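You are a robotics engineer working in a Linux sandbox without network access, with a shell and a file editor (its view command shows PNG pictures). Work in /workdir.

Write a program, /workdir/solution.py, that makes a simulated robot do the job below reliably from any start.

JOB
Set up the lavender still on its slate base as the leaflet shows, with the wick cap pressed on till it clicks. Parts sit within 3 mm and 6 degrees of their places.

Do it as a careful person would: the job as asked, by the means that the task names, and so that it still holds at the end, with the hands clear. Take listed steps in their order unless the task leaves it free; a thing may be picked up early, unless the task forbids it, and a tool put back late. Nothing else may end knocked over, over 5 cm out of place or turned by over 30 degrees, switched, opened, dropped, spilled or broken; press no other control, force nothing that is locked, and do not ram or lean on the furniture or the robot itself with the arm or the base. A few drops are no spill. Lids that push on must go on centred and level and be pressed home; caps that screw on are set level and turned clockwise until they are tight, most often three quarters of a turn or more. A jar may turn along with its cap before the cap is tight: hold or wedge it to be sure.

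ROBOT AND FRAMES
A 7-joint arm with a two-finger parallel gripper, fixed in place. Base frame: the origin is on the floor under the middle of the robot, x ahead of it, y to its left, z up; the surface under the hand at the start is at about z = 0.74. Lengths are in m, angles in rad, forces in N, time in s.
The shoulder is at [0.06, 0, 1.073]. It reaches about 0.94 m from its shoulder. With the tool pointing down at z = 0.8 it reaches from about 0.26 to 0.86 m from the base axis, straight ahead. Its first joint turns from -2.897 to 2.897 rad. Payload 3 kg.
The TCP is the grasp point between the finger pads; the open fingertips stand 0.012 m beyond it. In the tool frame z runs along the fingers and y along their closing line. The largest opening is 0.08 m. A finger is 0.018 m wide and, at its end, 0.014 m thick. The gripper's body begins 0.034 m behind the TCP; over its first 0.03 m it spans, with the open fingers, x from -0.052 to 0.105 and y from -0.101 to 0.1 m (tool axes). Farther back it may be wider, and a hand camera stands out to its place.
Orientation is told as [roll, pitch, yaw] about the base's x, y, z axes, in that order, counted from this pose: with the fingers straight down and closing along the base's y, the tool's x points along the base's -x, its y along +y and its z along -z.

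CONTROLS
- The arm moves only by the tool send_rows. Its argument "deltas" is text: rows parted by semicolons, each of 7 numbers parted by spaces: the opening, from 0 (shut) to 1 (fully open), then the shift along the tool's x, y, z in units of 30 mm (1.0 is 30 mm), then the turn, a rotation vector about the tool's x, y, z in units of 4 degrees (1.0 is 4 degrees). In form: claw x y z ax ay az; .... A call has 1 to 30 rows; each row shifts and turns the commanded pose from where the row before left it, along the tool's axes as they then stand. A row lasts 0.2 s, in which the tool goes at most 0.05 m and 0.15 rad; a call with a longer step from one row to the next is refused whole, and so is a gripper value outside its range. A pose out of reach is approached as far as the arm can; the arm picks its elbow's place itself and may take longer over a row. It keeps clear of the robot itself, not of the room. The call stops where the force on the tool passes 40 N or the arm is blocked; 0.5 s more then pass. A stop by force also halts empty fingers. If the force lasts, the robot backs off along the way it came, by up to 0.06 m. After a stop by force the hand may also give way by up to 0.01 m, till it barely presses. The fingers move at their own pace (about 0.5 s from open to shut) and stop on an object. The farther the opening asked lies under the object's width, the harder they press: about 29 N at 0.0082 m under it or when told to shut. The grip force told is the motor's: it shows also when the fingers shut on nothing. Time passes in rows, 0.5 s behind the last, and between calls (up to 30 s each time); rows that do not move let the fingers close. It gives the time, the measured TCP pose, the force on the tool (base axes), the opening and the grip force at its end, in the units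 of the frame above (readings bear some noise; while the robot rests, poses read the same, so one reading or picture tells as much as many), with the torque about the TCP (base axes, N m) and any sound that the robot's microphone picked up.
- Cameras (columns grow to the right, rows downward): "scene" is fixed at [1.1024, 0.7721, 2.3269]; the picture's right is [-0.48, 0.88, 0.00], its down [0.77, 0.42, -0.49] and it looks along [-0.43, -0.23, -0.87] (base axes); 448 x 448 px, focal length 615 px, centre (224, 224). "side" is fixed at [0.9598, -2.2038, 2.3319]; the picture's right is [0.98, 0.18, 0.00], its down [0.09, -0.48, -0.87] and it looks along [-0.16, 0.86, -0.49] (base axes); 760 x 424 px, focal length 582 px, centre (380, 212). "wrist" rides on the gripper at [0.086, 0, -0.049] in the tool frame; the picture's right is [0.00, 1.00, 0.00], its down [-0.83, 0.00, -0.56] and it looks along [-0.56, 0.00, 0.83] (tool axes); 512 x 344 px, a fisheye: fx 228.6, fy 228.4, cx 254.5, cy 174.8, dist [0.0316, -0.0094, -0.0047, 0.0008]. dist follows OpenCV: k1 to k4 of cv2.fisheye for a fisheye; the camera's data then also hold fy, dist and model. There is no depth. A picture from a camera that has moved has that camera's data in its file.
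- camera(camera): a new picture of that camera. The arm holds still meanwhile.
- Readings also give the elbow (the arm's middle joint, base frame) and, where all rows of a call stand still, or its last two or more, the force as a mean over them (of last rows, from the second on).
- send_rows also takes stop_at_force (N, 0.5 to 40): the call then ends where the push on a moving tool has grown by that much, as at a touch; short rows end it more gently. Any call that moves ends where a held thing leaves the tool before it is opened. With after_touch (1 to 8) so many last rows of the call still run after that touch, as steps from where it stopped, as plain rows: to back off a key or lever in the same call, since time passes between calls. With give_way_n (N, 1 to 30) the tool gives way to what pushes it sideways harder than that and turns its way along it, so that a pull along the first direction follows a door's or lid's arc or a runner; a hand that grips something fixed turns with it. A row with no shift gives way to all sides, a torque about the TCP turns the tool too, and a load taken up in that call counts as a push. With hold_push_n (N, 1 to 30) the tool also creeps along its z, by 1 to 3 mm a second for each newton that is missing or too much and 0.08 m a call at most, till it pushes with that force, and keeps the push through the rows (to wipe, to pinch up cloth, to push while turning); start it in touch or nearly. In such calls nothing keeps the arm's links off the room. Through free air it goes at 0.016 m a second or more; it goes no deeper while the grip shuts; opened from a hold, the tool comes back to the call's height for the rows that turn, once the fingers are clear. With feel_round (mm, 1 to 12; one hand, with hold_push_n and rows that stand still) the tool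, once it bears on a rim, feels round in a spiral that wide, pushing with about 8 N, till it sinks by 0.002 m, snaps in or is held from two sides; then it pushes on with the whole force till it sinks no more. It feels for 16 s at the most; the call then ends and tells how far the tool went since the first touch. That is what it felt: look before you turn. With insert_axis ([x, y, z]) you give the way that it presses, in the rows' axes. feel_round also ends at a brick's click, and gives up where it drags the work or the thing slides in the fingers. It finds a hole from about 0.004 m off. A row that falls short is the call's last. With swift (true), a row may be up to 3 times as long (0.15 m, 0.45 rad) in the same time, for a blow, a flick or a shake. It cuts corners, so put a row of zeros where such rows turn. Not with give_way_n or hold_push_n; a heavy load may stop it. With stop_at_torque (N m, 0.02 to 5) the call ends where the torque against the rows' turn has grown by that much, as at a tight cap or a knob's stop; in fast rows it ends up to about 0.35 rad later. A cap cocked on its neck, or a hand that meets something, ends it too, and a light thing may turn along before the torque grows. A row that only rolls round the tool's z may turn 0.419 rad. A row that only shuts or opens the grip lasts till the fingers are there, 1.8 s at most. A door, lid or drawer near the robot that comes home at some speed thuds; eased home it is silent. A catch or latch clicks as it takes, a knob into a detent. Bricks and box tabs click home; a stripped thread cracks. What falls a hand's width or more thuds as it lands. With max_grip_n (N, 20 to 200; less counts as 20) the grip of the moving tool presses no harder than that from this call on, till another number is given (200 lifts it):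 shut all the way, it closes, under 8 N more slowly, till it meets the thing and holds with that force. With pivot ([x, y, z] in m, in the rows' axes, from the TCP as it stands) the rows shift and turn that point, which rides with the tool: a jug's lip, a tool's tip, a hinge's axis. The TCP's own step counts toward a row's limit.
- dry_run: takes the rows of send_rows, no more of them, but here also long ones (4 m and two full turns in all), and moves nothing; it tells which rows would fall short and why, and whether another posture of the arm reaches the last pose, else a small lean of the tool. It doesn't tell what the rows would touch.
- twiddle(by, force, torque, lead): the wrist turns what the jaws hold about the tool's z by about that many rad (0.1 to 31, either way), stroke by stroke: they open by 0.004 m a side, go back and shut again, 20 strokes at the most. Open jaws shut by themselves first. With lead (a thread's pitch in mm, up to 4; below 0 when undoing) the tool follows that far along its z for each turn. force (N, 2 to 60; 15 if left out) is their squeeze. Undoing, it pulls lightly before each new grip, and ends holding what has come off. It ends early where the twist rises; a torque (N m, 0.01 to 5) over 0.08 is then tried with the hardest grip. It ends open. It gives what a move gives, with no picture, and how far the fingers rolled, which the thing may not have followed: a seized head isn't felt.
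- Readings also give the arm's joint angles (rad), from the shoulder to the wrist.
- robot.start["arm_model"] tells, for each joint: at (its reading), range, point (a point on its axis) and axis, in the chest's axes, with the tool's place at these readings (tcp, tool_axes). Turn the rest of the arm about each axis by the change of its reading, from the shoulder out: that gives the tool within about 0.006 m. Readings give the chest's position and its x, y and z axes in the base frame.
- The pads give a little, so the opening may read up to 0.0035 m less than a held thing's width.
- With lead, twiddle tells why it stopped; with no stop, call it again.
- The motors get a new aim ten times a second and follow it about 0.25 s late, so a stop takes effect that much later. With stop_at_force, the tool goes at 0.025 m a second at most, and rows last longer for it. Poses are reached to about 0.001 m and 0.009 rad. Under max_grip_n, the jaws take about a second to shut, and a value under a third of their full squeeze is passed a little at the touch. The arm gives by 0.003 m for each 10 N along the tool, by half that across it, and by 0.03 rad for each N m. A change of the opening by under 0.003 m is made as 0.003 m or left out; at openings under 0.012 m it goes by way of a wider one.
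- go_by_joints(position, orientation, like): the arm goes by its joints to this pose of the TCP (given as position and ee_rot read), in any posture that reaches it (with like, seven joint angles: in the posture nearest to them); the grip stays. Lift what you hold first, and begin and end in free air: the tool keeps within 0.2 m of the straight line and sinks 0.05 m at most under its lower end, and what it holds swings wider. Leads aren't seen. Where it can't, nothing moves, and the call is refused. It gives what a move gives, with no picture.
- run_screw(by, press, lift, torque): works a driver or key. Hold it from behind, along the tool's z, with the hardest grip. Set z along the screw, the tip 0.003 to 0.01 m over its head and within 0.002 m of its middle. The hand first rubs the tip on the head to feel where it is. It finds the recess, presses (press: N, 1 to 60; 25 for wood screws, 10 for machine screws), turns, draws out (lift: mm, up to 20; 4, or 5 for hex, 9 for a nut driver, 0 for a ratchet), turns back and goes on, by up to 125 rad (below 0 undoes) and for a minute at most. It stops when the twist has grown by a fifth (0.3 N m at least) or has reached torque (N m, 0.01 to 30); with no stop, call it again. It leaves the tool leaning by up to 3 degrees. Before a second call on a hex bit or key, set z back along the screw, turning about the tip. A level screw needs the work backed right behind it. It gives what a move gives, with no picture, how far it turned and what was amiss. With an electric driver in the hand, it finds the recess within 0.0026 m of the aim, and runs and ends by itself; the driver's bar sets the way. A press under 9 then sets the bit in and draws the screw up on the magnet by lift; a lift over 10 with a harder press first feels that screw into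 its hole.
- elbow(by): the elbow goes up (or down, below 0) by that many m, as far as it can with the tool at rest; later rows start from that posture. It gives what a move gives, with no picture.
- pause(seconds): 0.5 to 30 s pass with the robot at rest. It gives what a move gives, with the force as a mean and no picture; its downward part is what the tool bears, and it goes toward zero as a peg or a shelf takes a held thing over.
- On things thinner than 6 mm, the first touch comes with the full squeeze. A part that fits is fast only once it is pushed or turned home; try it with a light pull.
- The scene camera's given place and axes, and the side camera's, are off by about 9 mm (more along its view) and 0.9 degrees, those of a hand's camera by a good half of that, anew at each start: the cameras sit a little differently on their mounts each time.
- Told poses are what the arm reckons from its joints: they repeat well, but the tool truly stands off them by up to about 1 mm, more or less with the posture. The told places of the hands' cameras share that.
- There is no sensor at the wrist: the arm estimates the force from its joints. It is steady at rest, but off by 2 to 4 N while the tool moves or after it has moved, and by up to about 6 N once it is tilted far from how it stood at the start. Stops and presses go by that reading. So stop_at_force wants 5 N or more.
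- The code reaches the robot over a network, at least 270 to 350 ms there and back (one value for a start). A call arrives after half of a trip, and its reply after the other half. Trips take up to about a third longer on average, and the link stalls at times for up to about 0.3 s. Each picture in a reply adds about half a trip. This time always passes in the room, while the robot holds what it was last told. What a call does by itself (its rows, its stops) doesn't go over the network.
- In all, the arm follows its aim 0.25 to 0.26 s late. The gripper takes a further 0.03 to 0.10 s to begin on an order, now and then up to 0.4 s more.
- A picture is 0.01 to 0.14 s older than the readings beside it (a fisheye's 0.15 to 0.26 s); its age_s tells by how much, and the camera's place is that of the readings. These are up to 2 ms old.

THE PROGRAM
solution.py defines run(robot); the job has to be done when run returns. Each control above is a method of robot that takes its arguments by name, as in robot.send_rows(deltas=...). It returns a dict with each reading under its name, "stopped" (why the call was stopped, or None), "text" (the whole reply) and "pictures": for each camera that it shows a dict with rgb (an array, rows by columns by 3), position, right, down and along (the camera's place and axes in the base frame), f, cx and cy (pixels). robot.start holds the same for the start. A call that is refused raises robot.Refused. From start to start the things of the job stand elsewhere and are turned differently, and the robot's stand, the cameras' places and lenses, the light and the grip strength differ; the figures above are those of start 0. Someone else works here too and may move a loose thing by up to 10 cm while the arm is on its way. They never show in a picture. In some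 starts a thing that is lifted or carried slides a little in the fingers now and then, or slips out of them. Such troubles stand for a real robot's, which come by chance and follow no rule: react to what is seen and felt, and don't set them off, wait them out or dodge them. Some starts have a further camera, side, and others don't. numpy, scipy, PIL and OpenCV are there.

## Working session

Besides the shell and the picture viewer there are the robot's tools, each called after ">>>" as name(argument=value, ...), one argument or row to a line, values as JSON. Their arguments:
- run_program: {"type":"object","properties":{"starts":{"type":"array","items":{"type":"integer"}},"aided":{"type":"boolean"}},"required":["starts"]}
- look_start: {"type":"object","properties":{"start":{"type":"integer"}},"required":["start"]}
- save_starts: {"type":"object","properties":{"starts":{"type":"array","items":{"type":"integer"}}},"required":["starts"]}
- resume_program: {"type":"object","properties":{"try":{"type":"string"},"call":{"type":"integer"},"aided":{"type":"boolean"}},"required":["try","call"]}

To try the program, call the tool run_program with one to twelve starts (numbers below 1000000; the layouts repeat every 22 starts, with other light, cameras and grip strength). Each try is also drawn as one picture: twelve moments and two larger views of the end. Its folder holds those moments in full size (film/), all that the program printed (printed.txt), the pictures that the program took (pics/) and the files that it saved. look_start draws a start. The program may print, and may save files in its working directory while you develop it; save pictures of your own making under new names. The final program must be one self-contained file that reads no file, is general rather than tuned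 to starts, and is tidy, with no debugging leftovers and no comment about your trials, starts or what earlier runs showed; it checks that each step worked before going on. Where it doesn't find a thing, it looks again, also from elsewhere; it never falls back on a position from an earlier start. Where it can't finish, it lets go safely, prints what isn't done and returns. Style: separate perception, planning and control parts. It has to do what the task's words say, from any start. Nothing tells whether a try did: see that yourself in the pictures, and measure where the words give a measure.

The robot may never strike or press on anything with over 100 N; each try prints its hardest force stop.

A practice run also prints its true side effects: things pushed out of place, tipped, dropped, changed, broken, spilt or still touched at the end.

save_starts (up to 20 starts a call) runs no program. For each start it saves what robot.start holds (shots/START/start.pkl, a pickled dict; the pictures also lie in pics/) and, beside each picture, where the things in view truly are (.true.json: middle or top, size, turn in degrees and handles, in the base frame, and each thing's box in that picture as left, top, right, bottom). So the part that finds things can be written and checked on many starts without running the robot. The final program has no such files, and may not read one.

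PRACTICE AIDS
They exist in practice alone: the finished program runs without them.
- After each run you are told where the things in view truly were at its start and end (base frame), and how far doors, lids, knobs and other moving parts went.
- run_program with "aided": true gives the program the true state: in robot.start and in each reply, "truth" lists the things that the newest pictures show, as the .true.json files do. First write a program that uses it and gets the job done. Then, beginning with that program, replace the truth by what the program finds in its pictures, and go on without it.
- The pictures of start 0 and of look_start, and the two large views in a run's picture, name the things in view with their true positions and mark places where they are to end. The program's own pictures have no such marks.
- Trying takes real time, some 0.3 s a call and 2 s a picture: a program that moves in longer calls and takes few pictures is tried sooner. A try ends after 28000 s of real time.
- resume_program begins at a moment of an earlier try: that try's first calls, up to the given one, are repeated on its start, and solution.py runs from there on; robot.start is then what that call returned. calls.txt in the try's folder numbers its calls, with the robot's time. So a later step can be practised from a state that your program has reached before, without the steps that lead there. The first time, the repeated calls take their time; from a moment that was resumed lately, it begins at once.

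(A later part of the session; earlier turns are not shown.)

```bash
cd /workdir/runs; grep -v "^   " 012_start0/log.txt | cut -c1-220; grep "pic " 012_start0/log.txt | tail -1
```

```text
cal [None] spread=0.143 mount=[81.5, 0.9, -44.0]/[-26.9, -26.2, 87.4] slate=[445.7, 445.2, 739.3]/[0.0, 0.0, -45.0]
cal [None] spread=0.145 mount=[81.4, 0.7, -44.0]/[-26.9, -26.2, 87.4] slate=[445.7, 445.2, 739.4]/[0.0, 0.0, -45.0]
cal [None] spread=0.14 mount=[81.4, 0.8, -44.1]/[-26.9, -26.2, 87.5] slate=[445.7, 445.2, 739.4]/[0.0, 0.0, -45.0]
scene placed 0 missing [] 
look [burner] body=[347.7, 274.1, 739.4]/[0.0, 0.0, 0.0] was=[348.2, 273.2, 739.4]/[0.0, 0.0, 0.0] quality=0.786 grip=[0.0, 0.0, 20.8]/[-0.0, -172.0, -0.0] cost=2.83
shut [burner] held=[-2.5, -0.4, 20.7]/[-0.2, 172.0, -0.6] shown=0.651
load [burner] held=[-2.5, 0.0, 20.7]/[-0.2, 172.0, -0.6] kept_shown=0.71 slid=[-0.4, 0.0, -0.6] shown=0.71
slate [burner] slate=[445.4, 445.2, 739.4]/[0.0, 0.0, -45.0] was=[445.7, 445.2, 739.4]/[0.0, 0.0, -45.0] shown=0.892
sunk [burner] touched=True proud=-0.208 miss=[0.3, 0.9, -0.2]
slate [burner] slate=[445.4, 445.4, 739.4]/[0.0, 0.0, -45.0] was=[445.7, 445.2, 739.4]/[0.0, 0.0, -45.0] shown=0.958
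measure [burner] off=[0.2, -0.5, 0.0]/[-0.0, -0.0, 84.0] shown=0.736 misfit=0.173
look [beaker] body=[275.5, 413.0, 739.4]/[0.0, 0.0, 0.0] was=[276.2, 412.1, 739.4]/[0.0, 0.0, 0.0] quality=0.856 grip=[0.0, 0.0, 28.0]/[0.0, 180.0, 0.0] cost=1.06
shut [beaker] held=[0.6, 0.0, 28.0]/[-0.3, -179.6, -0.1] shown=0.737
load [beaker] held=[0.6, 0.0, 28.0]/[-0.3, -179.6, -0.1] kept_shown=0.739 slid=[0.0, 0.0, -0.4] shown=0.739
slate [beaker] slate=[445.6, 445.2, 739.4]/[0.0, 0.0, -45.0] was=[445.7, 445.2, 739.4]/[0.0, 0.0, -45.0] shown=0.983
sunk [beaker] touched=True proud=-0.0151 miss=[-0.4, 0.5, -0.0]
slate [beaker] slate=[445.7, 445.3, 739.4]/[0.0, 0.0, -45.0] was=[445.7, 445.2, 739.4]/[0.0, 0.0, -45.0] shown=0.981
measure [beaker] off=[-0.5, 0.2, 0.0]/[-0.0, -0.0, 84.0] shown=0.9 misfit=0.194
look [wick cap] body=[205.7, 574.5, 739.4]/[0.0, 0.0, 0.0] was=[206.9, 574.1, 739.4]/[0.0, 0.0, 0.0] quality=0.54 grip=[0.0, 0.0, 15.5]/[0.0, 180.0, 0.0] cost=0.576
shut [wick cap] held=[-0.2, -0.3, 15.4]/[-0.2, 179.8, 0.5] shown=0.608
load [wick cap] held=[-0.2, 0.0, 15.4]/[-0.2, 179.8, 0.5] kept_shown=0.774 slid=[-0.1, 0.1, -0.4] shown=0.774
slate [wick cap] slate=[445.7, 445.2, 739.4]/[0.0, 0.0, -45.0] was=[445.7, 445.2, 739.4]/[0.0, 0.0, -45.0] shown=0.801
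sunk [wick cap] touched=True proud=6.1 miss=[-0.3, -0.0, 6.1]
load [wick cap] held=[-0.2, 0.0, 15.4]/[-0.2, 179.8, 0.5] kept_shown=0.738 slid=[-0.2, 0.1, -0.4] shown=0.738
pushed [wick cap] proud=1.5
slate [wick cap] slate=[445.6, 445.1, 739.4]/[0.0, 0.0, -45.0] was=[445.7, 445.2, 739.4]/[0.0, 0.0, -45.0] shown=0.732
measure [wick cap] off=[-0.1, -1.7, 0.0]/[0.0, 0.0, -96.0] shown=0.807 misfit=0.564
pressed [wick cap] clicked=True force=18
look [leg 1] body=[94.4, 562.9, 748.4]/[0.0, 0.0, 0.0] was=[95.3, 562.1, 748.4]/[0.0, 0.0, 0.0] quality=0.859 grip=[0.0, 0.0, 55.0]/[0.0, 180.0, 0.0] cost=0.0642
shut [leg 1] held=[-0.2, -0.2, 54.9]/[-0.3, 179.9, 0.6] shown=0.606
load [leg 1] held=[-0.2, 0.0, 54.9]/[-0.3, 179.9, 0.6] kept_shown=0.767 slid=[-0.2, -0.0, 0.4] shown=0.708
slate [leg 1] slate=[445.7, 445.5, 739.4]/[0.0, 0.0, -44.9] was=[445.7, 445.2, 739.4]/[0.0, 0.0, -45.0] shown=0.982
sunk [leg 1] touched=True proud=-0.048 miss=[0.0, -0.0, -0.0]
slate [leg 1] slate=[445.7, 445.3, 739.4]/[0.0, 0.0, -44.9] was=[445.7, 445.2, 739.4]/[0.0, 0.0, -45.0] shown=0.993
measure [leg 1] off=[-0.1, 0.6, -0.0]/[-0.0, -0.0, 108.0] shown=0.847 misfit=0.186
look [leg 2] body=[126.2, 537.4, 748.4]/[0.0, 0.0, 0.0] was=[126.1, 536.7, 748.4]/[0.0, 0.0, 0.0] quality=0.857 grip=[0.0, 0.0, 55.0]/[0.0, 180.0, 0.0] cost=0.112
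shut [leg 2] held=[-0.1, 0.5, 54.9]/[0.2, 179.9, 0.2] shown=0.444
load [leg 2] held=[-0.1, 0.0, 54.9]/[0.2, 179.9, 0.2] kept_shown=0.59 slid=[-0.1, -0.1, 0.4] shown=0.582
slate [leg 2] slate=[445.6, 445.1, 739.4]/[0.0, 0.0, -45.1] was=[445.7, 445.2, 739.4]/[0.0, 0.0, -45.0] shown=0.902
sunk [leg 2] touched=True proud=-0.2 miss=[0.4, -0.0, -0.2]
slate [leg 2] slate=[445.3, 445.0, 739.4]/[0.0, 0.0, -45.0] was=[445.7, 445.2, 739.4]/[0.0, 0.0, -45.0] shown=0.927
measure [leg 2] off=[0.1, 0.2, 0.0]/[-0.0, -0.0, 36.0] shown=0.814 misfit=0.0855
look [leg 3] body=[66.2, 528.8, 748.4]/[0.0, 0.0, 0.0] was=[67.2, 528.2, 748.4]/[0.0, 0.0, 0.0] quality=0.821 grip=[0.0, 0.0, 55.0]/[0.0, 180.0, 0.0] cost=0.128
shut [leg 3] held=[0.4, 0.0, 56.1]/[-0.1, 179.6, 0.0] shown=0.61
load [leg 3] held=[0.4, 0.0, 56.1]/[-0.1, 179.6, 0.0] kept_shown=0.521 slid=[0.1, 0.1, -0.1] shown=0.521
slate [leg 3] slate=[445.7, 445.1, 739.4]/[0.0, 0.0, -45.0] was=[445.7, 445.2, 739.4]/[0.0, 0.0, -45.0] shown=0.978
sunk [leg 3] touched=True proud=0.0282 miss=[-0.3, 1.1, 0.0]
slate [leg 3] slate=[445.7, 445.1, 739.4]/[0.0, 0.0, -45.0] was=[445.7, 445.2, 739.4]/[0.0, 0.0, -45.0] shown=0.983
measure [leg 3] off=[-1.1, -0.0, -0.0]/[0.0, -0.0, 132.0] shown=0.894 misfit=0.383
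look [leg 4] body=[157.0, 511.7, 748.4]/[0.0, 0.0, 0.0] was=[157.0, 511.3, 748.4]/[0.0, 0.0, 0.0] quality=0.837 grip=[0.0, 0.0, 55.0]/[0.0, 180.0, 0.0] cost=0.115
shut [leg 4] held=[-0.1, 0.8, 55.2]/[0.6, -179.9, 0.7] shown=0.344
load [leg 4] held=[-0.1, 0.0, 55.2]/[0.6, -179.9, 0.7] kept_shown=0.663 slid=[-0.1, 0.1, 0.4] shown=0.656
slate [leg 4] slate=[445.8, 445.2, 739.4]/[0.0, 0.0, -45.1] was=[445.7, 445.2, 739.4]/[0.0, 0.0, -45.0] shown=0.977
sunk [leg 4] touched=True proud=-0.231 miss=[0.8, -0.1, -0.2]
slate [leg 4] slate=[445.8, 445.0, 739.4]/[0.0, 0.0, -45.0] was=[445.7, 445.2, 739.4]/[0.0, 0.0, -45.0] shown=0.988
measure [leg 4] off=[0.7, 0.5, -0.0]/[-0.0, -0.0, 60.0] shown=0.905 misfit=0.284
look [leg 5] body=[98.5, 503.2, 748.4]/[0.0, 0.0, 0.0] was=[98.0, 502.6, 748.4]/[0.0, 0.0, 0.0] quality=0.828 grip=[0.0, 0.0, 55.0]/[0.0, 180.0, 0.0] cost=0.305
shut [leg 5] held=[0.2, -0.3, 54.9]/[-0.1, 179.6, 0.3] shown=0.543
load [leg 5] held=[0.2, 0.0, 54.9]/[-0.1, 179.6, 0.3] kept_shown=0.645 slid=[0.2, -0.0, -0.1] shown=0.645
slate [leg 5] slate=[445.9, 445.1, 739.4]/[0.0, 0.0, -45.1] was=[445.7, 445.2, 739.4]/[0.0, 0.0, -45.0] shown=0.99
sunk [leg 5] touched=True proud=-0.0257 miss=[-0.1, -0.1, -0.0]
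slate [leg 5] slate=[446.0, 444.8, 739.4]/[0.0, 0.0, -45.1] was=[445.7, 445.2, 739.4]/[0.0, 0.0, -45.0] shown=0.976
measure [leg 5] off=[-0.5, 0.1, -0.0]/[-0.0, -0.0, 24.0] shown=0.865 misfit=0.158
look [leg 6] body=[128.1, 477.9, 748.4]/[0.0, 0.0, 0.0] was=[128.9, 477.5, 748.4]/[0.0, 0.0, 0.0] quality=0.835 grip=[0.0, 0.0, 55.0]/[0.0, 180.0, 0.0] cost=0.444
shut [leg 6] held=[0.2, 0.1, 54.3]/[0.0, -180.0, 0.0] shown=0.681
load [leg 6] held=[0.2, 0.0, 54.3]/[0.0, -180.0, 0.0] kept_shown=0.575 slid=[0.0, 0.0, -0.1] shown=0.575
slate [leg 6] slate=[445.5, 445.3, 739.4]/[0.0, 0.0, -45.0] was=[445.7, 445.2, 739.4]/[0.0, 0.0, -45.0] shown=0.961
sunk [leg 6] touched=True proud=0.15 miss=[0.1, -0.3, 0.1]
slate [leg 6] slate=[445.7, 445.5, 739.4]/[0.0, 0.0, -45.0] was=[445.7, 445.2, 739.4]/[0.0, 0.0, -45.0] shown=0.961
measure [leg 6] off=[-0.1, 0.1, -0.0]/[0.0, -0.0, 132.0] shown=0.842 misfit=0.0399
look [flame ring] body=[163.7, 673.6, 739.4]/[0.0, 0.0, 67.5] was=[164.7, 672.7, 739.4]/[0.0, 0.0, 67.4] quality=0.811 grip=[40.9, 23.6, 15.5]/[155.9, -90.0, 0.0] cost=0.238
shut [flame ring] held=[-0.8, 47.2, 15.0]/[156.1, -89.6, 0.5] shown=0.668
load [flame ring] held=[-0.8, 47.2, 15.0]/[156.1, -89.6, 0.5] kept_shown=0.774 slid=[0.8, 0.1, -0.6] shown=0.774
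slate [flame ring] slate=[445.8, 445.1, 739.4]/[0.0, 0.0, -45.0] was=[445.7, 445.2, 739.4]/[0.0, 0.0, -45.0] shown=0.938
sunk [flame ring] touched=True proud=0.0247 miss=[0.5, 0.7, 0.0]
slate [flame ring] slate=[445.8, 445.2, 739.4]/[0.0, 0.0, -45.0] was=[445.7, 445.2, 739.4]/[0.0, 0.0, -45.0] shown=0.969
measure [flame ring] off=[-0.0, 0.0, 0.1]/[0.0, 0.0, 0.2] shown=0.862 misfit=0.0463
look [drop ring] body=[567.5, 555.2, 739.4]/[0.0, 0.0, 63.6] was=[567.7, 554.2, 739.4]/[0.0, 0.0, 63.4] quality=0.668 grip=[30.3, 36.2, 15.5]/[61.6, 169.1, 0.0] cost=0.74
shut [drop ring] held=[-0.8, -46.8, 15.4]/[61.4, 168.9, -0.2] shown=0.629
load [drop ring] held=[-0.8, -47.2, 15.4]/[61.4, 168.9, -0.2] kept_shown=0.815 slid=[0.2, -0.0, -0.9] shown=0.815
slate [drop ring] slate=[445.6, 445.0, 739.4]/[0.0, 0.0, -45.0] was=[445.7, 445.2, 739.4]/[0.0, 0.0, -45.0] shown=0.976
sunk [drop ring] touched=True proud=-0.0565 miss=[0.8, 0.0, -0.1]
slate [drop ring] slate=[445.6, 444.9, 739.4]/[0.0, 0.0, -45.0] was=[445.7, 445.2, 739.4]/[0.0, 0.0, -45.0] shown=0.984
measure [drop ring] off=[0.4, 0.6, 0.2]/[-0.0, -0.2, 119.7] shown=0.813 misfit=0.241
look [boiler] body=[594.8, 240.8, 739.4]/[0.0, 0.0, 0.0] was=[595.1, 239.8, 739.4]/[0.0, 0.0, 0.0] quality=0.747 grip=[0.0, 0.0, 73.5]/[0.0, 180.0, 0.0] cost=0.00608
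shut [boiler] held=[-0.4, 0.3, 73.4]/[-0.3, 179.8, -0.3] shown=0.67
load [boiler] held=[-0.4, 0.0, 73.4]/[-0.3, 179.8, -0.3] kept_shown=0.666 slid=[0.6, -0.0, -0.1] shown=0.666
slate [boiler] slate=[445.8, 444.8, 739.4]/[0.0, 0.0, -45.0] was=[445.7, 445.2, 739.4]/[0.0, 0.0, -45.0] shown=0.828
sunk [boiler] touched=True proud=-0.0348 miss=[-0.1, 0.7, -0.0]
slate [boiler] slate=[445.4, 444.9, 739.4]/[0.0, 0.0, -45.0] was=[445.7, 445.2, 739.4]/[0.0, 0.0, -45.0] shown=0.965
measure [boiler] off=[-0.0, -0.2, 0.0]/[-0.0, 0.0, 96.0] shown=0.802 misfit=0.0646
look [bucket] body=[562.0, 42.5, 739.4]/[0.0, 0.0, 0.0] was=[562.2, 42.2, 739.4]/[0.0, 0.0, 0.0] quality=0.513 grip=[48.9, 0.0, 60.0]/[127.3, 127.3, 0.0] cost=0.0398
shut [bucket] held=[0.2, -48.7, 60.2]/[126.9, 127.5, -0.0] shown=0.762
load [bucket] held=[0.2, -48.9, 60.2]/[126.9, 127.5, -0.0] kept_shown=0.803 slid=[0.1, -0.0, -0.4] shown=0.803
slate [bucket] slate=[445.8, 444.9, 739.4]/[0.0, 0.0, -45.0] was=[445.7, 445.2, 739.4]/[0.0, 0.0, -45.0] shown=0.855
sunk [bucket] touched=True proud=0.0474 miss=[-0.1, 0.7, 0.0]
slate [bucket] slate=[445.9, 445.1, 739.4]/[0.0, 0.0, -45.0] was=[445.7, 445.2, 739.4]/[0.0, 0.0, -45.0] shown=0.805
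measure [bucket] off=[-0.3, 1.0, 0.2]/[-0.1, -0.0, 108.2] shown=0.863 misfit=0.349
look [column] body=[443.6, 264.7, 739.4]/[0.0, 0.0, 0.0] was=[443.6, 263.4, 739.4]/[0.0, 0.0, 0.0] quality=0.704 grip=[0.0, 0.0, 40.0]/[0.0, 180.0, 0.0] cost=0.915
shut [column] held=[0.6, -0.4, 40.3]/[-0.0, 180.0, 0.3] shown=0.766
load [column] held=[0.6, 0.0, 40.3]/[-0.0, 180.0, 0.3] kept_shown=0.717 slid=[-0.0, 0.0, -0.0] shown=0.717
slate [column] slate=[445.5, 444.9, 739.4]/[0.0, 0.0, -45.0] was=[445.7, 445.2, 739.4]/[0.0, 0.0, -45.0] shown=0.98
sunk [column] touched=True proud=-0.0262 miss=[0.2, -0.2, -0.0]
slate [column] slate=[445.5, 444.6, 739.4]/[0.0, 0.0, -45.0] was=[445.7, 445.2, 739.4]/[0.0, 0.0, -45.0] shown=0.982
measure [column] off=[0.3, 0.0, 0.0]/[-0.0, -0.0, 108.0] shown=0.791 misfit=0.0937
look [coil] body=[716.2, 303.5, 739.4]/[0.0, 0.0, 29.7] was=[715.1, 303.3, 739.4]/[0.0, 0.0, -12.0] quality=0.558 grip=[0.0, 0.0, 77.0]/[166.3, -68.9, 0.0] cost=0.0606
look [coil] body=[717.4, 303.8, 739.4]/[0.0, 0.0, 30.1] was=[716.2, 303.5, 739.4]/[0.0, 0.0, 29.7] quality=0.56 grip=[0.0, 0.0, 77.0]/[166.3, -68.9, 0.0] cost=0.097
shut [coil] held=[-0.7, -0.2, 76.7]/[-165.9, 68.9, -0.6] shown=0.418
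load [coil] held=[-0.7, 0.0, 76.7]/[-165.9, 68.9, -0.6] kept_shown=0.502 slid=[-0.1, 0.1, 1.1] shown=0.522
slate [coil] slate=[446.1, 444.9, 739.4]/[0.0, 0.0, -45.0] was=[445.7, 445.2, 739.4]/[0.0, 0.0, -45.0] shown=0.977
sunk [coil] touched=True proud=0.501 miss=[-0.7, -0.5, 0.5]
slate [coil] slate=[445.9, 445.1, 739.4]/[0.0, 0.0, -45.0] was=[445.7, 445.2, 739.4]/[0.0, 0.0, -45.0] shown=0.98
measure [coil] off=[-0.1, 0.3, -0.0]/[0.0, -0.0, 0.4] shown=0.478 misfit=0.113
look [cartridge] body=[382.0, 337.7, 739.4]/[0.0, 0.0, 0.0] was=[383.0, 337.1, 739.4]/[0.0, 0.0, 0.0] quality=0.764 grip=[0.0, 0.0, 24.0]/[0.0, 180.0, 0.0] cost=1.67
shut [cartridge] held=[-0.4, -0.1, 24.7]/[0.0, -179.9, 0.3] shown=0.672
load [cartridge] held=[-0.4, 0.0, 24.7]/[0.0, -179.9, 0.3] kept_shown=0.651 slid=[-0.2, 0.1, -0.3] shown=0.651
slate [cartridge] slate=[445.6, 444.9, 739.4]/[0.0, 0.0, -45.0] was=[445.7, 445.2, 739.4]/[0.0, 0.0, -45.0] shown=0.985
slate [cartridge] slate=[445.9, 444.8, 739.4]/[0.0, 0.0, -45.0] was=[445.7, 445.2, 739.4]/[0.0, 0.0, -45.0] shown=0.979
measure [cartridge] off=[-0.9, 1.0, 0.0]/[-0.0, 0.0, 120.0] shown=0.682 misfit=0.462
look [head] body=[773.5, 174.1, 739.4]/[0.0, 0.0, 0.0] was=[773.6, 173.2, 739.4]/[0.0, 0.0, 0.0] quality=0.804 grip=[0.0, 0.0, 60.0]/[0.0, 180.0, 0.0] cost=0.00477
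shut [head] held=[0.0, -0.1, 60.0]/[-0.2, -179.9, 0.1] shown=0.709
load [head] held=[0.0, 0.0, 60.0]/[-0.2, -179.9, 0.1] kept_shown=0.659 slid=[0.4, 0.0, -0.1] shown=0.659
slate [head] slate=[445.6, 444.6, 739.4]/[0.0, 0.0, -45.0] was=[445.7, 445.2, 739.4]/[0.0, 0.0, -45.0] shown=0.969
sunk [head] touched=True proud=0.0263 miss=[0.5, 0.6, 0.0]
slate [head] slate=[445.5, 444.7, 739.4]/[0.0, 0.0, -45.0] was=[445.7, 445.2, 739.4]/[0.0, 0.0, -45.0] shown=0.945
measure [head] off=[0.2, 0.2, 0.0]/[-0.0, 0.0, 96.0] shown=0.716 misfit=0.0987
look [pipe] body=[395.8, 789.6, 751.4]/[0.0, 0.0, -43.9] was=[396.4, 788.7, 751.4]/[0.0, 0.0, -43.9] quality=0.671 grip=[-5.0, 0.0, 84.4]/[-162.7, 5.1, 22.9] cost=4.45
shut [pipe] held=[27.2, 20.9, 76.8]/[163.1, -5.5, -22.2] shown=0.75
load [pipe] held=[27.2, 21.3, 76.8]/[163.1, -5.5, -22.2] kept_shown=0.692 slid=[0.4, -0.1, 0.3] shown=0.707
slate [pipe] slate=[446.0, 445.5, 739.4]/[0.0, 0.0, -45.1] was=[445.7, 445.2, 739.4]/[0.0, 0.0, -45.0] shown=0.989
sunk [pipe] touched=True proud=0.498 miss=[-0.5, -0.0, 0.5]
slate [pipe] slate=[446.2, 445.3, 739.4]/[0.0, 0.0, -45.1] was=[445.7, 445.2, 739.4]/[0.0, 0.0, -45.0] shown=0.989
measure [pipe] off=[-1.1, 0.3, 0.0]/[-0.0, 0.0, -0.5] shown=0.813 misfit=0.377
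inspect [pipe] name=pipe seated_shown=0.823 free_shown=0.845 off=0.289 part=[-0.2, 0.8, 0.3]/[-0.0, 0.0, -0.5]
scene placed 18 missing [] 
   pic 93 views_from 442MB
```

```bash
cd /workdir/runs; for k in 0 5; do echo == $k; awk '/^measure \[wick cap\]/{f=1} f{print} /^pressed/{if(f)exit}' 012_start$k/log.txt | cut -c1-260; done; for k in 3 6 10 11; do grep "^pressed" 012_start$k/log.txt; done
```

```text
== 0
measure [wick cap] off=[-0.1, -1.7, 0.0]/[0.0, 0.0, -96.0] shown=0.807 misfit=0.564
   c96 t218.9 n1  p[0.3948, 0.4966, 0.8538] F[1.0, -1.7, -0.5] w0.0128 g0.1 mean force: [0.94, -1.62, -0.39]
   c97 t225.9 n35  p[0.3927, 0.4958, 0.8405] F[-1.4, -1.2, 0.0] w0.0128 g0.1 
   c98 t227.7 n35  p[0.3932, 0.4954, 0.8393] F[-0.2, -1.8, 0.6] w0.0128 g0.0 mean force: [-0.42, -1.83, 0.7]
   c99 t229.2 n1 {'stop_at_force': 8} p[0.3926, 0.4952, 0.825] F[0.6, -2.1, 0.6] w0.0128 g0.1 
   c100 t230.4 n1 {'stop_at_force': 8} p[0.3929, 0.4951, 0.8175] F[-0.5, -1.1, 0.1] w0.0128 g0.1 
   c101 t231.6 n1 {'stop_at_force': 8} p[0.3934, 0.4963, 0.8134] F[-0.3, -1.2, 0.5] w0.0128 g0.1 
   c102 t233.2 n3 {'stop_at_force': 6} p[0.3936, 0.4965, 0.8109] F[-1.8, -1.1, 2.2] w0.013 g0.1 stopped in row 3: the force on the tool changed by as much as was asked; the commanded pose now lies on the row's line, as far along as the tool got
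   c103 t234.9 n4 {'hold_push_n': 12} p[0.3935, 0.4966, 0.8095] F[-3.9, -3.8, 10.9] w0.013 g0.3 mean force: [-3.05, -1.85, 9.15] | heard: snap
pressed [wick cap] clicked=True force=18
== 5
measure [wick cap] off=[0.7, 0.4, 0.0]/[-0.0, -0.0, 96.0] shown=0.862 misfit=0.273
   c97 t218.6 n1  p[0.4821, 0.5884, 0.8559] F[-0.9, 1.5, 0.3] w0.0124 g0.1 mean force: [-0.84, 1.5, 0.3]
   c98 t221.1 n8  p[0.482, 0.5885, 0.8408] F[1.4, 1.9, 1.4] w0.0124 g0.0 mean force: [1.38, 1.89, 1.38]
   c99 t222.5 n1 {'stop_at_force': 8} p[0.4827, 0.5879, 0.8265] F[0.1, -0.6, 2.7] w0.0124 g0.1 
   c100 t223.8 n1 {'stop_at_force': 8} p[0.4821, 0.5887, 0.8181] F[1.2, -0.3, 1.1] w0.0124 g0.3 
   c101 t224.9 n1 {'stop_at_force': 8} p[0.4825, 0.5878, 0.8129] F[1.4, -0.7, 0.4] w0.0124 g0.1 
   c102 t226.4 n3 {'stop_at_force': 6} p[0.4824, 0.5879, 0.8099] F[1.7, -1.1, 2.4] w0.0124 g0.0 stopped in row 3: the force on the tool changed by as much as was asked; the commanded pose now lies on the row's line, as far along as the tool got
   c103 t228.1 n4 {'hold_push_n': 12} p[0.4828, 0.5888, 0.8096] F[-0.4, -3.5, 11.9] w0.0124 g0.0 mean force: [-0.05, -3.37, 10.05]
   c104 t229.8 n4 {'hold_push_n': 18} p[0.483, 0.5893, 0.8095] F[-1.4, -4.2, 18.6] w0.0124 g0.1 mean force: [-1.35, -4.37, 16.83]
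   c105 t231.4 n4 {'hold_push_n': 22} p[0.4829, 0.5892, 0.8094] F[-2.4, -5.6, 22.0] w0.0124 g0.1 mean force: [-2.22, -5.36, 21.27]
   c106 t233.1 n4 {'hold_push_n': 26} p[0.4829, 0.5892, 0.8094] F[-4.2, -8.3, 27.4] w0.0124 g0.0 mean force: [-3.64, -7.36, 25.67]
   c107 t234.8 n4 {'hold_push_n': 30} p[0.4829, 0.5893, 0.8094] F[-5.3, -9.7, 30.9] w0.0124 g0.0 mean force: [-5.01, -9.28, 29.81]
pressed [wick cap] clicked=False force=30
pressed [wick cap] clicked=True force=26
pressed [wick cap] clicked=True force=22
pressed [wick cap] clicked=True force=26
pressed [wick cap] clicked=True force=26
```

```bash
cd /workdir/runs; for k in 5 10 3 6 11; do echo == $k; awk '/^slate \[wick cap\]/{f=1} f{print} /^pressed/{if(f)exit}' 012_start$k/log.txt | grep -v "pic " | cut -c1-200 | sed 's/stopped in row.*asked.*/STOP/' | head -34; done; grep -c snap 012_start*/log.txt
```

```text
== 5
slate [wick cap] slate=[526.9, 532.1, 740.3]/[0.0, 0.0, -51.2] was=[527.1, 532.1, 740.3]/[0.0, 0.0, -51.3] shown=0.98
   c88 t206.0 n1 {'stop_at_force': 8} p[0.4813, 0.5883, 0.8182] F[-0.4, -0.2, 2.2] w0.0244 g43.0 
   c89 t207.2 n1 {'stop_at_force': 8} p[0.4814, 0.5885, 0.8109] F[0.5, -1.1, 1.2] w0.0244 g43.0 
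   c90 t208.4 n1 {'stop_at_force': 8} p[0.4821, 0.5892, 0.8051] F[-0.5, -0.2, 0.5] w0.0244 g42.8 
   c91 t209.8 n6 {'stop_at_force': 6} p[0.482, 0.589, 0.8019] F[0.9, 0.6, 1.2] w0.0244 g43.4 STOP
sunk [wick cap] touched=True proud=6.4 miss=[0.6, 0.6, 6.4]
load [wick cap] held=[-0.1, 0.0, 15.2]/[0.3, -179.7, -0.0] kept_shown=0.862 slid=[-0.2, 0.1, -0.3] shown=0.862
   c93 t212.1 n4 {'hold_push_n': 10} p[0.4818, 0.5888, 0.7961] F[1.0, 1.0, 0.3] w0.0244 g43.4 mean force: [0.11, -0.89, 6.1] | heard: snap
pushed [wick cap] proud=0.602
   c94 t213.7 n3  p[0.4816, 0.5885, 0.7958] F[0.7, 1.1, 0.8] w0.0405 g0.0 mean force: [0.7, 1.08, 0.74]
   c95 t216.4 n9  p[0.482, 0.5884, 0.856] F[-0.8, 1.5, 0.3] w0.0405 g0.0 mean force: [-0.72, 1.43, 0.38]
slate [wick cap] slate=[526.9, 532.3, 740.3]/[0.0, 0.0, -51.2] was=[527.1, 532.1, 740.3]/[0.0, 0.0, -51.3] shown=0.972
measure [wick cap] off=[0.7, 0.4, 0.0]/[-0.0, -0.0, 96.0] shown=0.862 misfit=0.273
   c97 t218.6 n1  p[0.4821, 0.5884, 0.8559] F[-0.9, 1.5, 0.3] w0.0124 g0.1 mean force: [-0.84, 1.5, 0.3]
   c98 t221.1 n8  p[0.482, 0.5885, 0.8408] F[1.4, 1.9, 1.4] w0.0124 g0.0 mean force: [1.38, 1.89, 1.38]
   c99 t222.5 n1 {'stop_at_force': 8} p[0.4827, 0.5879, 0.8265] F[0.1, -0.6, 2.7] w0.0124 g0.1 
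   c100 t223.8 n1 {'stop_at_force': 8} p[0.4821, 0.5887, 0.8181] F[1.2, -0.3, 1.1] w0.0124 g0.3 
   c101 t224.9 n1 {'stop_at_force': 8} p[0.4825, 0.5878, 0.8129] F[1.4, -0.7, 0.4] w0.0124 g0.1 
   c102 t226.4 n3 {'stop_at_force': 6} p[0.4824, 0.5879, 0.8099] F[1.7, -1.1, 2.4] w0.0124 g0.0 STOP
   c103 t228.1 n4 {'hold_push_n': 12} p[0.4828, 0.5888, 0.8096] F[-0.4, -3.5, 11.9] w0.0124 g0.0 mean force: [-0.05, -3.37, 10.05]
   c104 t229.8 n4 {'hold_push_n': 18} p[0.483, 0.5893, 0.8095] F[-1.4, -4.2, 18.6] w0.0124 g0.1 mean force: [-1.35, -4.37, 16.83]
   c105 t231.4 n4 {'hold_push_n': 22} p[0.4829, 0.5892, 0.8094] F[-2.4, -5.6, 22.0] w0.0124 g0.1 mean force: [-2.22, -5.36, 21.27]
   c106 t233.1 n4 {'hold_push_n': 26} p[0.4829, 0.5892, 0.8094] F[-4.2, -8.3, 27.4] w0.0124 g0.0 mean force: [-3.64, -7.36, 25.67]
   c107 t234.8 n4 {'hold_push_n': 30} p[0.4829, 0.5893, 0.8094] F[-5.3, -9.7, 30.9] w0.0124 g0.0 mean force: [-5.01, -9.28, 29.81]
pressed [wick cap] clicked=False force=30
== 10
slate [wick cap] slate=[595.0, 530.6, 740.9]/[-0.0, -0.0, -122.2] was=[594.8, 530.6, 740.9]/[-0.0, -0.0, -122.3] shown=0.968
   c85 t188.5 n1 {'stop_at_force': 8} p[0.6342, 0.5913, 0.8209] F[0.3, -0.8, 0.7] w0.0252 g29.8 
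   c86 t189.7 n1 {'stop_at_force': 8} p[0.6341, 0.5914, 0.8124] F[1.6, 0.4, -0.1] w0.0252 g29.2 
   c87 t190.7 n1 {'stop_at_force': 8} p[0.6342, 0.592, 0.8071] F[-1.1, -0.9, -0.5] w0.0252 g29.9 
   c88 t192.0 n6 {'stop_at_force': 6} p[0.6345, 0.592, 0.8037] F[-0.2, -0.7, 1.6] w0.0252 g28.8 STOP
sunk [wick cap] touched=True proud=6.23 miss=[0.2, 0.2, 6.2]
load [wick cap] held=[2.5, 0.0, 16.4]/[-0.1, -171.9, -0.5] kept_shown=0.818 slid=[-0.2, 0.1, -0.3] shown=0.818
   c90 t194.2 n4 {'hold_push_n': 10} p[0.6351, 0.5928, 0.7988] F[-0.3, -2.5, 6.8] w0.0252 g29.4 mean force: [-0.44, -1.44, 4.21]
pushed [wick cap] proud=1.33
   c91 t196.2 n3  p[0.6347, 0.5927, 0.7985] F[0.1, -0.6, 0.4] w0.0401 g0.2 mean force: [0.07, -0.74, 0.72]
   c92 t198.8 n9  p[0.6346, 0.592, 0.8547] F[-0.4, 0.9, 1.2] w0.0401 g0.0 mean force: [-0.44, 0.63, 0.9]
slate [wick cap] slate=[594.8, 530.4, 740.9]/[-0.0, -0.0, -122.3] was=[594.8, 530.6, 740.9]/[-0.0, -0.0, -122.3] shown=0.977
measure [wick cap] off=[-2.4, 0.4, 0.0]/[0.0, 0.0, 168.0] shown=0.863 misfit=0.819
trouble [wick cap] what=the wick cap sits badly tool=[634.6, 592.0, 854.7]/[-66.8, 159.2, 5.7]
before placed 3 missing [] 
   c94 t201.7 n8  p[0.6346, 0.5917, 0.8949] F[-0.9, -0.4, 0.7] w0.0401 g0.0 mean force: [-0.76, -0.09, 0.77]
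   c95 t203.0 n1  p[0.6346, 0.5918, 0.895] F[-0.9, -0.4, 1.1] w0.0799 g0.2 mean force: [-0.97, -0.37, 0.88]
   c96 t208.0 n21  p[0.5199, 0.4733, 0.9017] F[0.4, 0.5, 0.4] w0.0799 g0.0 mean force: [0.08, 0.05, 0.23]
   c98 t213.4 n20  p[0.5054, 0.46, 0.9001] F[-0.5, -0.8, 0.1] w0.0799 g0.0 mean force: [-0.48, -0.83, 0.17]
   c100 t219.0 n21  p[0.5188, 0.4741, 0.9013] F[0.8, 0.5, 0.5] w0.0799 g0.1 mean force: [0.37, 0.61, 0.27]
   c102 t224.5 n21  p[0.5192, 0.4743, 0.9015] F[-0.2, -0.1, 0.2] w0.0799 g0.0 mean force: [0.06, 0.07, 0.09]
inspect [wick cap] name=wick cap seated_shown=0.877 free_shown=0.908 off=0.954 part=[-2.8, 0.5, 0.1]/[-0.0, 0.0, 168.0]
inspect [wick cap] name=beaker seated_shown=0.863 free_shown=0.893 off=0.436 part=[1.1, 0.7, 0.1]/[0.0, -0.0, -156.0]
inspect [wick cap] name=burner seated_shown=0.774 free_shown=0.777 off=0.576 part=[-1.6, 0.7, 0.0]/[0.0, -0.0, -24.0]
doubt [wick cap] shape=CAP body=[635.4, 594.0, 781.1]/[0.0, 0.0, 45.8] quality=0.392
scene placed 2 missing [] 
   c104 t227.3 n1  p[0.5192, 0.4743, 0.9015] F[-0.1, 0.0, -0.1] w0.0401 g0.0 mean force: [-0.12, -0.01, 0.02]
   c105 t234.4 n40  p[0.614, 0.5727, 0.8669] F[0.6, -0.3, -0.1] w0.0401 g0.1 
   c106 t237.2 n40  p[0.6344, 0.5945, 0.8591] F[-1.1, -0.3, 0.1] w0.0401 g0.1 mean force: [-1.08, -0.27, 0.14]
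look [wick cap] body=[635.7, 593.1, 781.1]/[0.0, 0.0, 45.8] was=[635.4, 594.0, 781.1]/[0.0, 0.0, 45.8] quality=0.421 grip=[0.0, 0.0, 17.8]/[0.0, 164.0, 0.0] cost=2.73
   c108 t239.3 n3  p[0.6363, 0.5935, 0.839] F[1.1, 0.3, -1.0] w0.0401 g0.0 
   c109 t240.8 n1 {'stop_at_force': 8} p[0.6363, 0.5923, 0.8206] F[-0.5, 1.7, -0.5] w0.0401 g0.1 
   c110 t242.1 n1 {'stop_at_force': 8} p[0.6353, 0.5933, 0.8068] F[-1.2, -0.8, 1.8] w0.0401 g0.0 
   c111 t243.3 n1 {'stop_at_force': 8} p[0.6362, 0.5935, 0.7989] F[-0.4, 0.4, -0.2] w0.0401 g0.0 
== 3
slate [wick cap] slate=[429.7, 461.9, 740.3]/[0.0, 0.0, -47.7] was=[429.4, 462.0, 740.3]/[0.0, 0.0, -47.7] shown=0.87
   c86 t200.1 n1 {'stop_at_force': 8} p[0.3801, 0.515, 0.8181] F[-2.7, -1.3, 0.9] w0.0249 g23.9 
   c87 t201.3 n1 {'stop_at_force': 8} p[0.3807, 0.5162, 0.8114] F[-2.2, -1.3, -0.1] w0.0249 g23.6 
   c88 t202.6 n1 {'stop_at_force': 8} p[0.3806, 0.5154, 0.8045] F[-3.4, -1.0, 0.1] w0.0249 g24.4 
   c89 t204.0 n6 {'stop_at_force': 6} p[0.3804, 0.5153, 0.8022] F[-2.1, -1.1, 0.0] w0.0249 g23.9 STOP
sunk [wick cap] touched=True proud=6.61 miss=[-0.1, -0.4, 6.6]
load [wick cap] held=[-0.5, 0.0, 15.2]/[0.1, 180.0, -0.2] kept_shown=0.336 slid=[-0.1, 0.0, 13.5] shown=0.393
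   c91 t206.2 n3  p[0.3804, 0.5153, 0.8022] F[-1.9, -0.8, -0.4] w0.0399 g0.1 mean force: [-1.91, -0.75, -0.27]
   c92 t208.9 n9  p[0.3803, 0.5159, 0.8615] F[-1.7, -2.7, 0.0] w0.0399 g0.1 mean force: [-2.05, -2.96, 0.08]
slate [wick cap] slate=[429.6, 461.9, 740.3]/[0.0, 0.0, -47.7] was=[429.4, 462.0, 740.3]/[0.0, 0.0, -47.7] shown=0.919
measure [wick cap] off=[1.3, 0.8, 0.0]/[0.0, -0.0, 48.0] shown=0.83 misfit=0.507
   c94 t211.0 n1  p[0.3803, 0.516, 0.8615] F[-1.8, -2.8, -0.2] w0.0129 g0.0 mean force: [-1.88, -2.85, -0.02]
   c95 t215.2 n16  p[0.3821, 0.5158, 0.8417] F[-4.2, -1.3, -0.2] w0.0129 g0.1 mean force: [-4.33, -1.63, -0.06]
   c96 t216.7 n1 {'stop_at_force': 8} p[0.3826, 0.5154, 0.8259] F[-4.0, -1.3, -0.4] w0.0129 g0.1 
   c97 t217.9 n1 {'stop_at_force': 8} p[0.3818, 0.5143, 0.8178] F[-1.7, -3.0, -0.4] w0.0129 g0.1 
   c98 t219.2 n1 {'stop_at_force': 8} p[0.3825, 0.515, 0.8143] F[-3.1, -1.2, -0.3] w0.0129 g0.1 
   c99 t220.7 n3 {'stop_at_force': 6} p[0.3825, 0.5156, 0.8112] F[-2.5, -1.5, 3.0] w0.0129 g0.0 STOP
   c100 t222.4 n4 {'hold_push_n': 12} p[0.3826, 0.516, 0.8107] F[-2.8, -3.7, 11.5] w0.0128 g0.0 mean force: [-2.71, -3.25, 10.06]
   c101 t224.1 n4 {'hold_push_n': 18} p[0.3826, 0.5165, 0.8101] F[-3.0, -4.0, 17.0] w0.0129 g0.1 mean force: [-2.79, -3.79, 16.35]
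   c102 t225.8 n4 {'hold_push_n': 22} p[0.3825, 0.5163, 0.8094] F[-2.2, -7.8, 22.2] w0.013 g0.2 mean force: [-2.65, -7.08, 21.29] | heard: snap
pressed [wick cap] clicked=True force=26
== 6
slate [wick cap] slate=[469.0, 500.9, 741.3]/[0.0, 0.0, -48.1] was=[469.4, 501.0, 741.3]/[0.0, 0.0, -48.1] shown=0.949
   c86 t195.4 n1 {'stop_at_force': 8} p[0.4213, 0.5551, 0.8224] F[0.7, 1.6, -0.7] w0.0248 g42.2 
   c87 t196.7 n1 {'stop_at_force': 8} p[0.4212, 0.5553, 0.8136] F[-0.3, 1.5, -0.5] w0.0248 g41.2 
   c88 t197.7 n1 {'stop_at_force': 8} p[0.4207, 0.5541, 0.8093] F[-0.9, 0.4, -1.1] w0.0248 g42.0 
   c89 t199.7 n7 {'stop_at_force': 6} p[0.4213, 0.5548, 0.8011] F[-1.1, 1.0, 0.5] w0.0248 g42.1 STOP
sunk [wick cap] touched=True proud=2.02 miss=[0.2, -0.2, 2.0]
load [wick cap] held=[-5.4, 0.0, 16.9]/[-0.1, 164.1, 0.3] kept_shown=0.697 slid=[-0.3, -0.1, -0.3] shown=0.697
   c91 t202.1 n4 {'hold_push_n': 10} p[0.4214, 0.5551, 0.8007] F[-1.0, -0.5, 10.3] w0.0248 g41.4 mean force: [-1.07, -0.32, 8.86]
pushed [wick cap] proud=1.62
   c92 t204.5 n3  p[0.4212, 0.5549, 0.801] F[-1.2, 0.9, -1.0] w0.0396 g0.1 mean force: [-1.12, 0.95, -0.83]
   c93 t207.2 n9  p[0.4209, 0.555, 0.8555] F[0.6, 2.6, -0.1] w0.0396 g0.1 mean force: [0.63, 2.47, -0.16]
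slate [wick cap] slate=[469.0, 501.2, 741.3]/[0.0, 0.0, -48.0] was=[469.4, 501.0, 741.3]/[0.0, 0.0, -48.1] shown=0.969
measure [wick cap] off=[-0.7, -1.0, 0.0]/[-0.0, 0.0, -132.0] shown=0.784 misfit=0.408
   c95 t209.2 n1  p[0.421, 0.555, 0.8554] F[0.6, 2.6, -0.1] w0.0126 g0.0 mean force: [0.57, 2.59, -0.08]
   c96 t215.5 n27  p[0.4195, 0.5553, 0.8414] F[0.0, 1.4, -0.2] w0.0126 g0.1 mean force: [0.03, 1.33, -0.12]
   c97 t216.9 n1 {'stop_at_force': 8} p[0.4193, 0.5543, 0.8272] F[1.5, 2.0, 0.6] w0.0126 g0.0 
   c98 t218.1 n1 {'stop_at_force': 8} p[0.4199, 0.5545, 0.8189] F[0.3, 2.2, 0.7] w0.0126 g0.1 
   c99 t219.1 n1 {'stop_at_force': 8} p[0.4201, 0.5546, 0.8147] F[0.7, 2.1, 0.8] w0.0126 g0.1 
   c100 t220.8 n3 {'stop_at_force': 6} p[0.4203, 0.5556, 0.8121] F[0.5, 1.9, 0.7] w0.0126 g0.1 STOP
   c101 t222.4 n4 {'hold_push_n': 12} p[0.4207, 0.556, 0.8113] F[-0.3, -0.9, 11.9] w0.0126 g0.1 mean force: [-0.24, -0.5, 10.58]
   c102 t224.1 n4 {'hold_push_n': 18} p[0.4204, 0.5557, 0.8102] F[-0.8, -2.2, 17.5] w0.013 g0.7 mean force: [-1.09, -2.53, 16.28] | heard: snap
pressed [wick cap] clicked=True force=22
== 11
slate [wick cap] slate=[497.5, 599.3, 739.9]/[0.0, 0.0, 29.1] was=[497.6, 599.4, 739.9]/[0.0, 0.0, 29.2] shown=0.984
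   c100 t234.0 n1 {'stop_at_force': 8} p[0.4343, 0.5653, 0.8201] F[-1.7, -0.2, 0.8] w0.0249 g36.8 
   c101 t235.1 n1 {'stop_at_force': 8} p[0.4333, 0.5638, 0.8118] F[-1.2, 0.4, 0.9] w0.0249 g37.1 
   c102 t236.2 n1 {'stop_at_force': 8} p[0.4336, 0.5644, 0.8062] F[-0.6, 0.4, 2.7] w0.0249 g36.4 
   c103 t238.1 n6 {'stop_at_force': 6} p[0.4344, 0.5641, 0.7983] F[-1.2, -0.1, 0.6] w0.0249 g37.2 STOP
sunk [wick cap] touched=True proud=1.18 miss=[0.6, -0.5, 1.2]
   c104 t239.7 n3  p[0.4344, 0.5641, 0.7983] F[-1.1, -0.1, 0.3] w0.04 g0.1 mean force: [-1.18, -0.07, 0.35]
   c105 t242.4 n9  p[0.4343, 0.5651, 0.8586] F[-2.1, 0.7, -0.4] w0.04 g0.1 mean force: [-1.74, 0.39, -0.43]
slate [wick cap] slate=[497.4, 599.4, 739.9]/[0.0, 0.0, 29.1] was=[497.6, 599.4, 739.9]/[0.0, 0.0, 29.2] shown=0.963
measure [wick cap] off=[1.0, 0.4, 0.0]/[0.0, -0.0, 12.0] shown=0.815 misfit=0.349
   c107 t244.6 n1  p[0.4342, 0.5651, 0.8585] F[-2.0, 0.7, -0.4] w0.0119 g0.0 mean force: [-2.05, 0.72, -0.44]
   c108 t247.0 n8  p[0.4349, 0.5649, 0.8399] F[-0.1, 1.1, 0.9] w0.0119 g0.1 mean force: [-0.03, 1.01, 1.16]
   c109 t248.5 n1 {'stop_at_force': 8} p[0.4351, 0.5649, 0.8258] F[-1.1, -0.3, 0.7] w0.0119 g0.1 
   c110 t249.7 n1 {'stop_at_force': 8} p[0.4348, 0.5645, 0.8179] F[-1.0, 0.2, 2.2] w0.0119 g0.0 
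   c111 t250.8 n1 {'stop_at_force': 8} p[0.4352, 0.5649, 0.8123] F[-0.6, 1.9, 1.9] w0.0119 g0.1 
   c112 t252.2 n3 {'stop_at_force': 6} p[0.436, 0.5651, 0.8113] F[-0.9, 0.5, 1.7] w0.0119 g0.1 STOP
   c113 t253.9 n4 {'hold_push_n': 12} p[0.4356, 0.5659, 0.8106] F[-3.7, -1.6, 11.4] w0.0119 g0.0 mean force: [-3.02, -1.84, 10.07]
   c114 t255.6 n4 {'hold_push_n': 18} p[0.4356, 0.5661, 0.8103] F[-3.5, -3.1, 18.0] w0.0119 g0.0 mean force: [-3.42, -2.77, 16.68]
   c115 t257.2 n4 {'hold_push_n': 22} p[0.4357, 0.5662, 0.8093] F[-3.8, -3.5, 21.2] w0.0119 g0.2 mean force: [-3.99, -3.8, 20.77] | heard: snap
pressed [wick cap] clicked=True force=26
012_start0/log.txt:1
012_start10/log.txt:1
012_start11/log.txt:1
012_start3/log.txt:1
012_start5/log.txt:1
012_start6/log.txt:1
```

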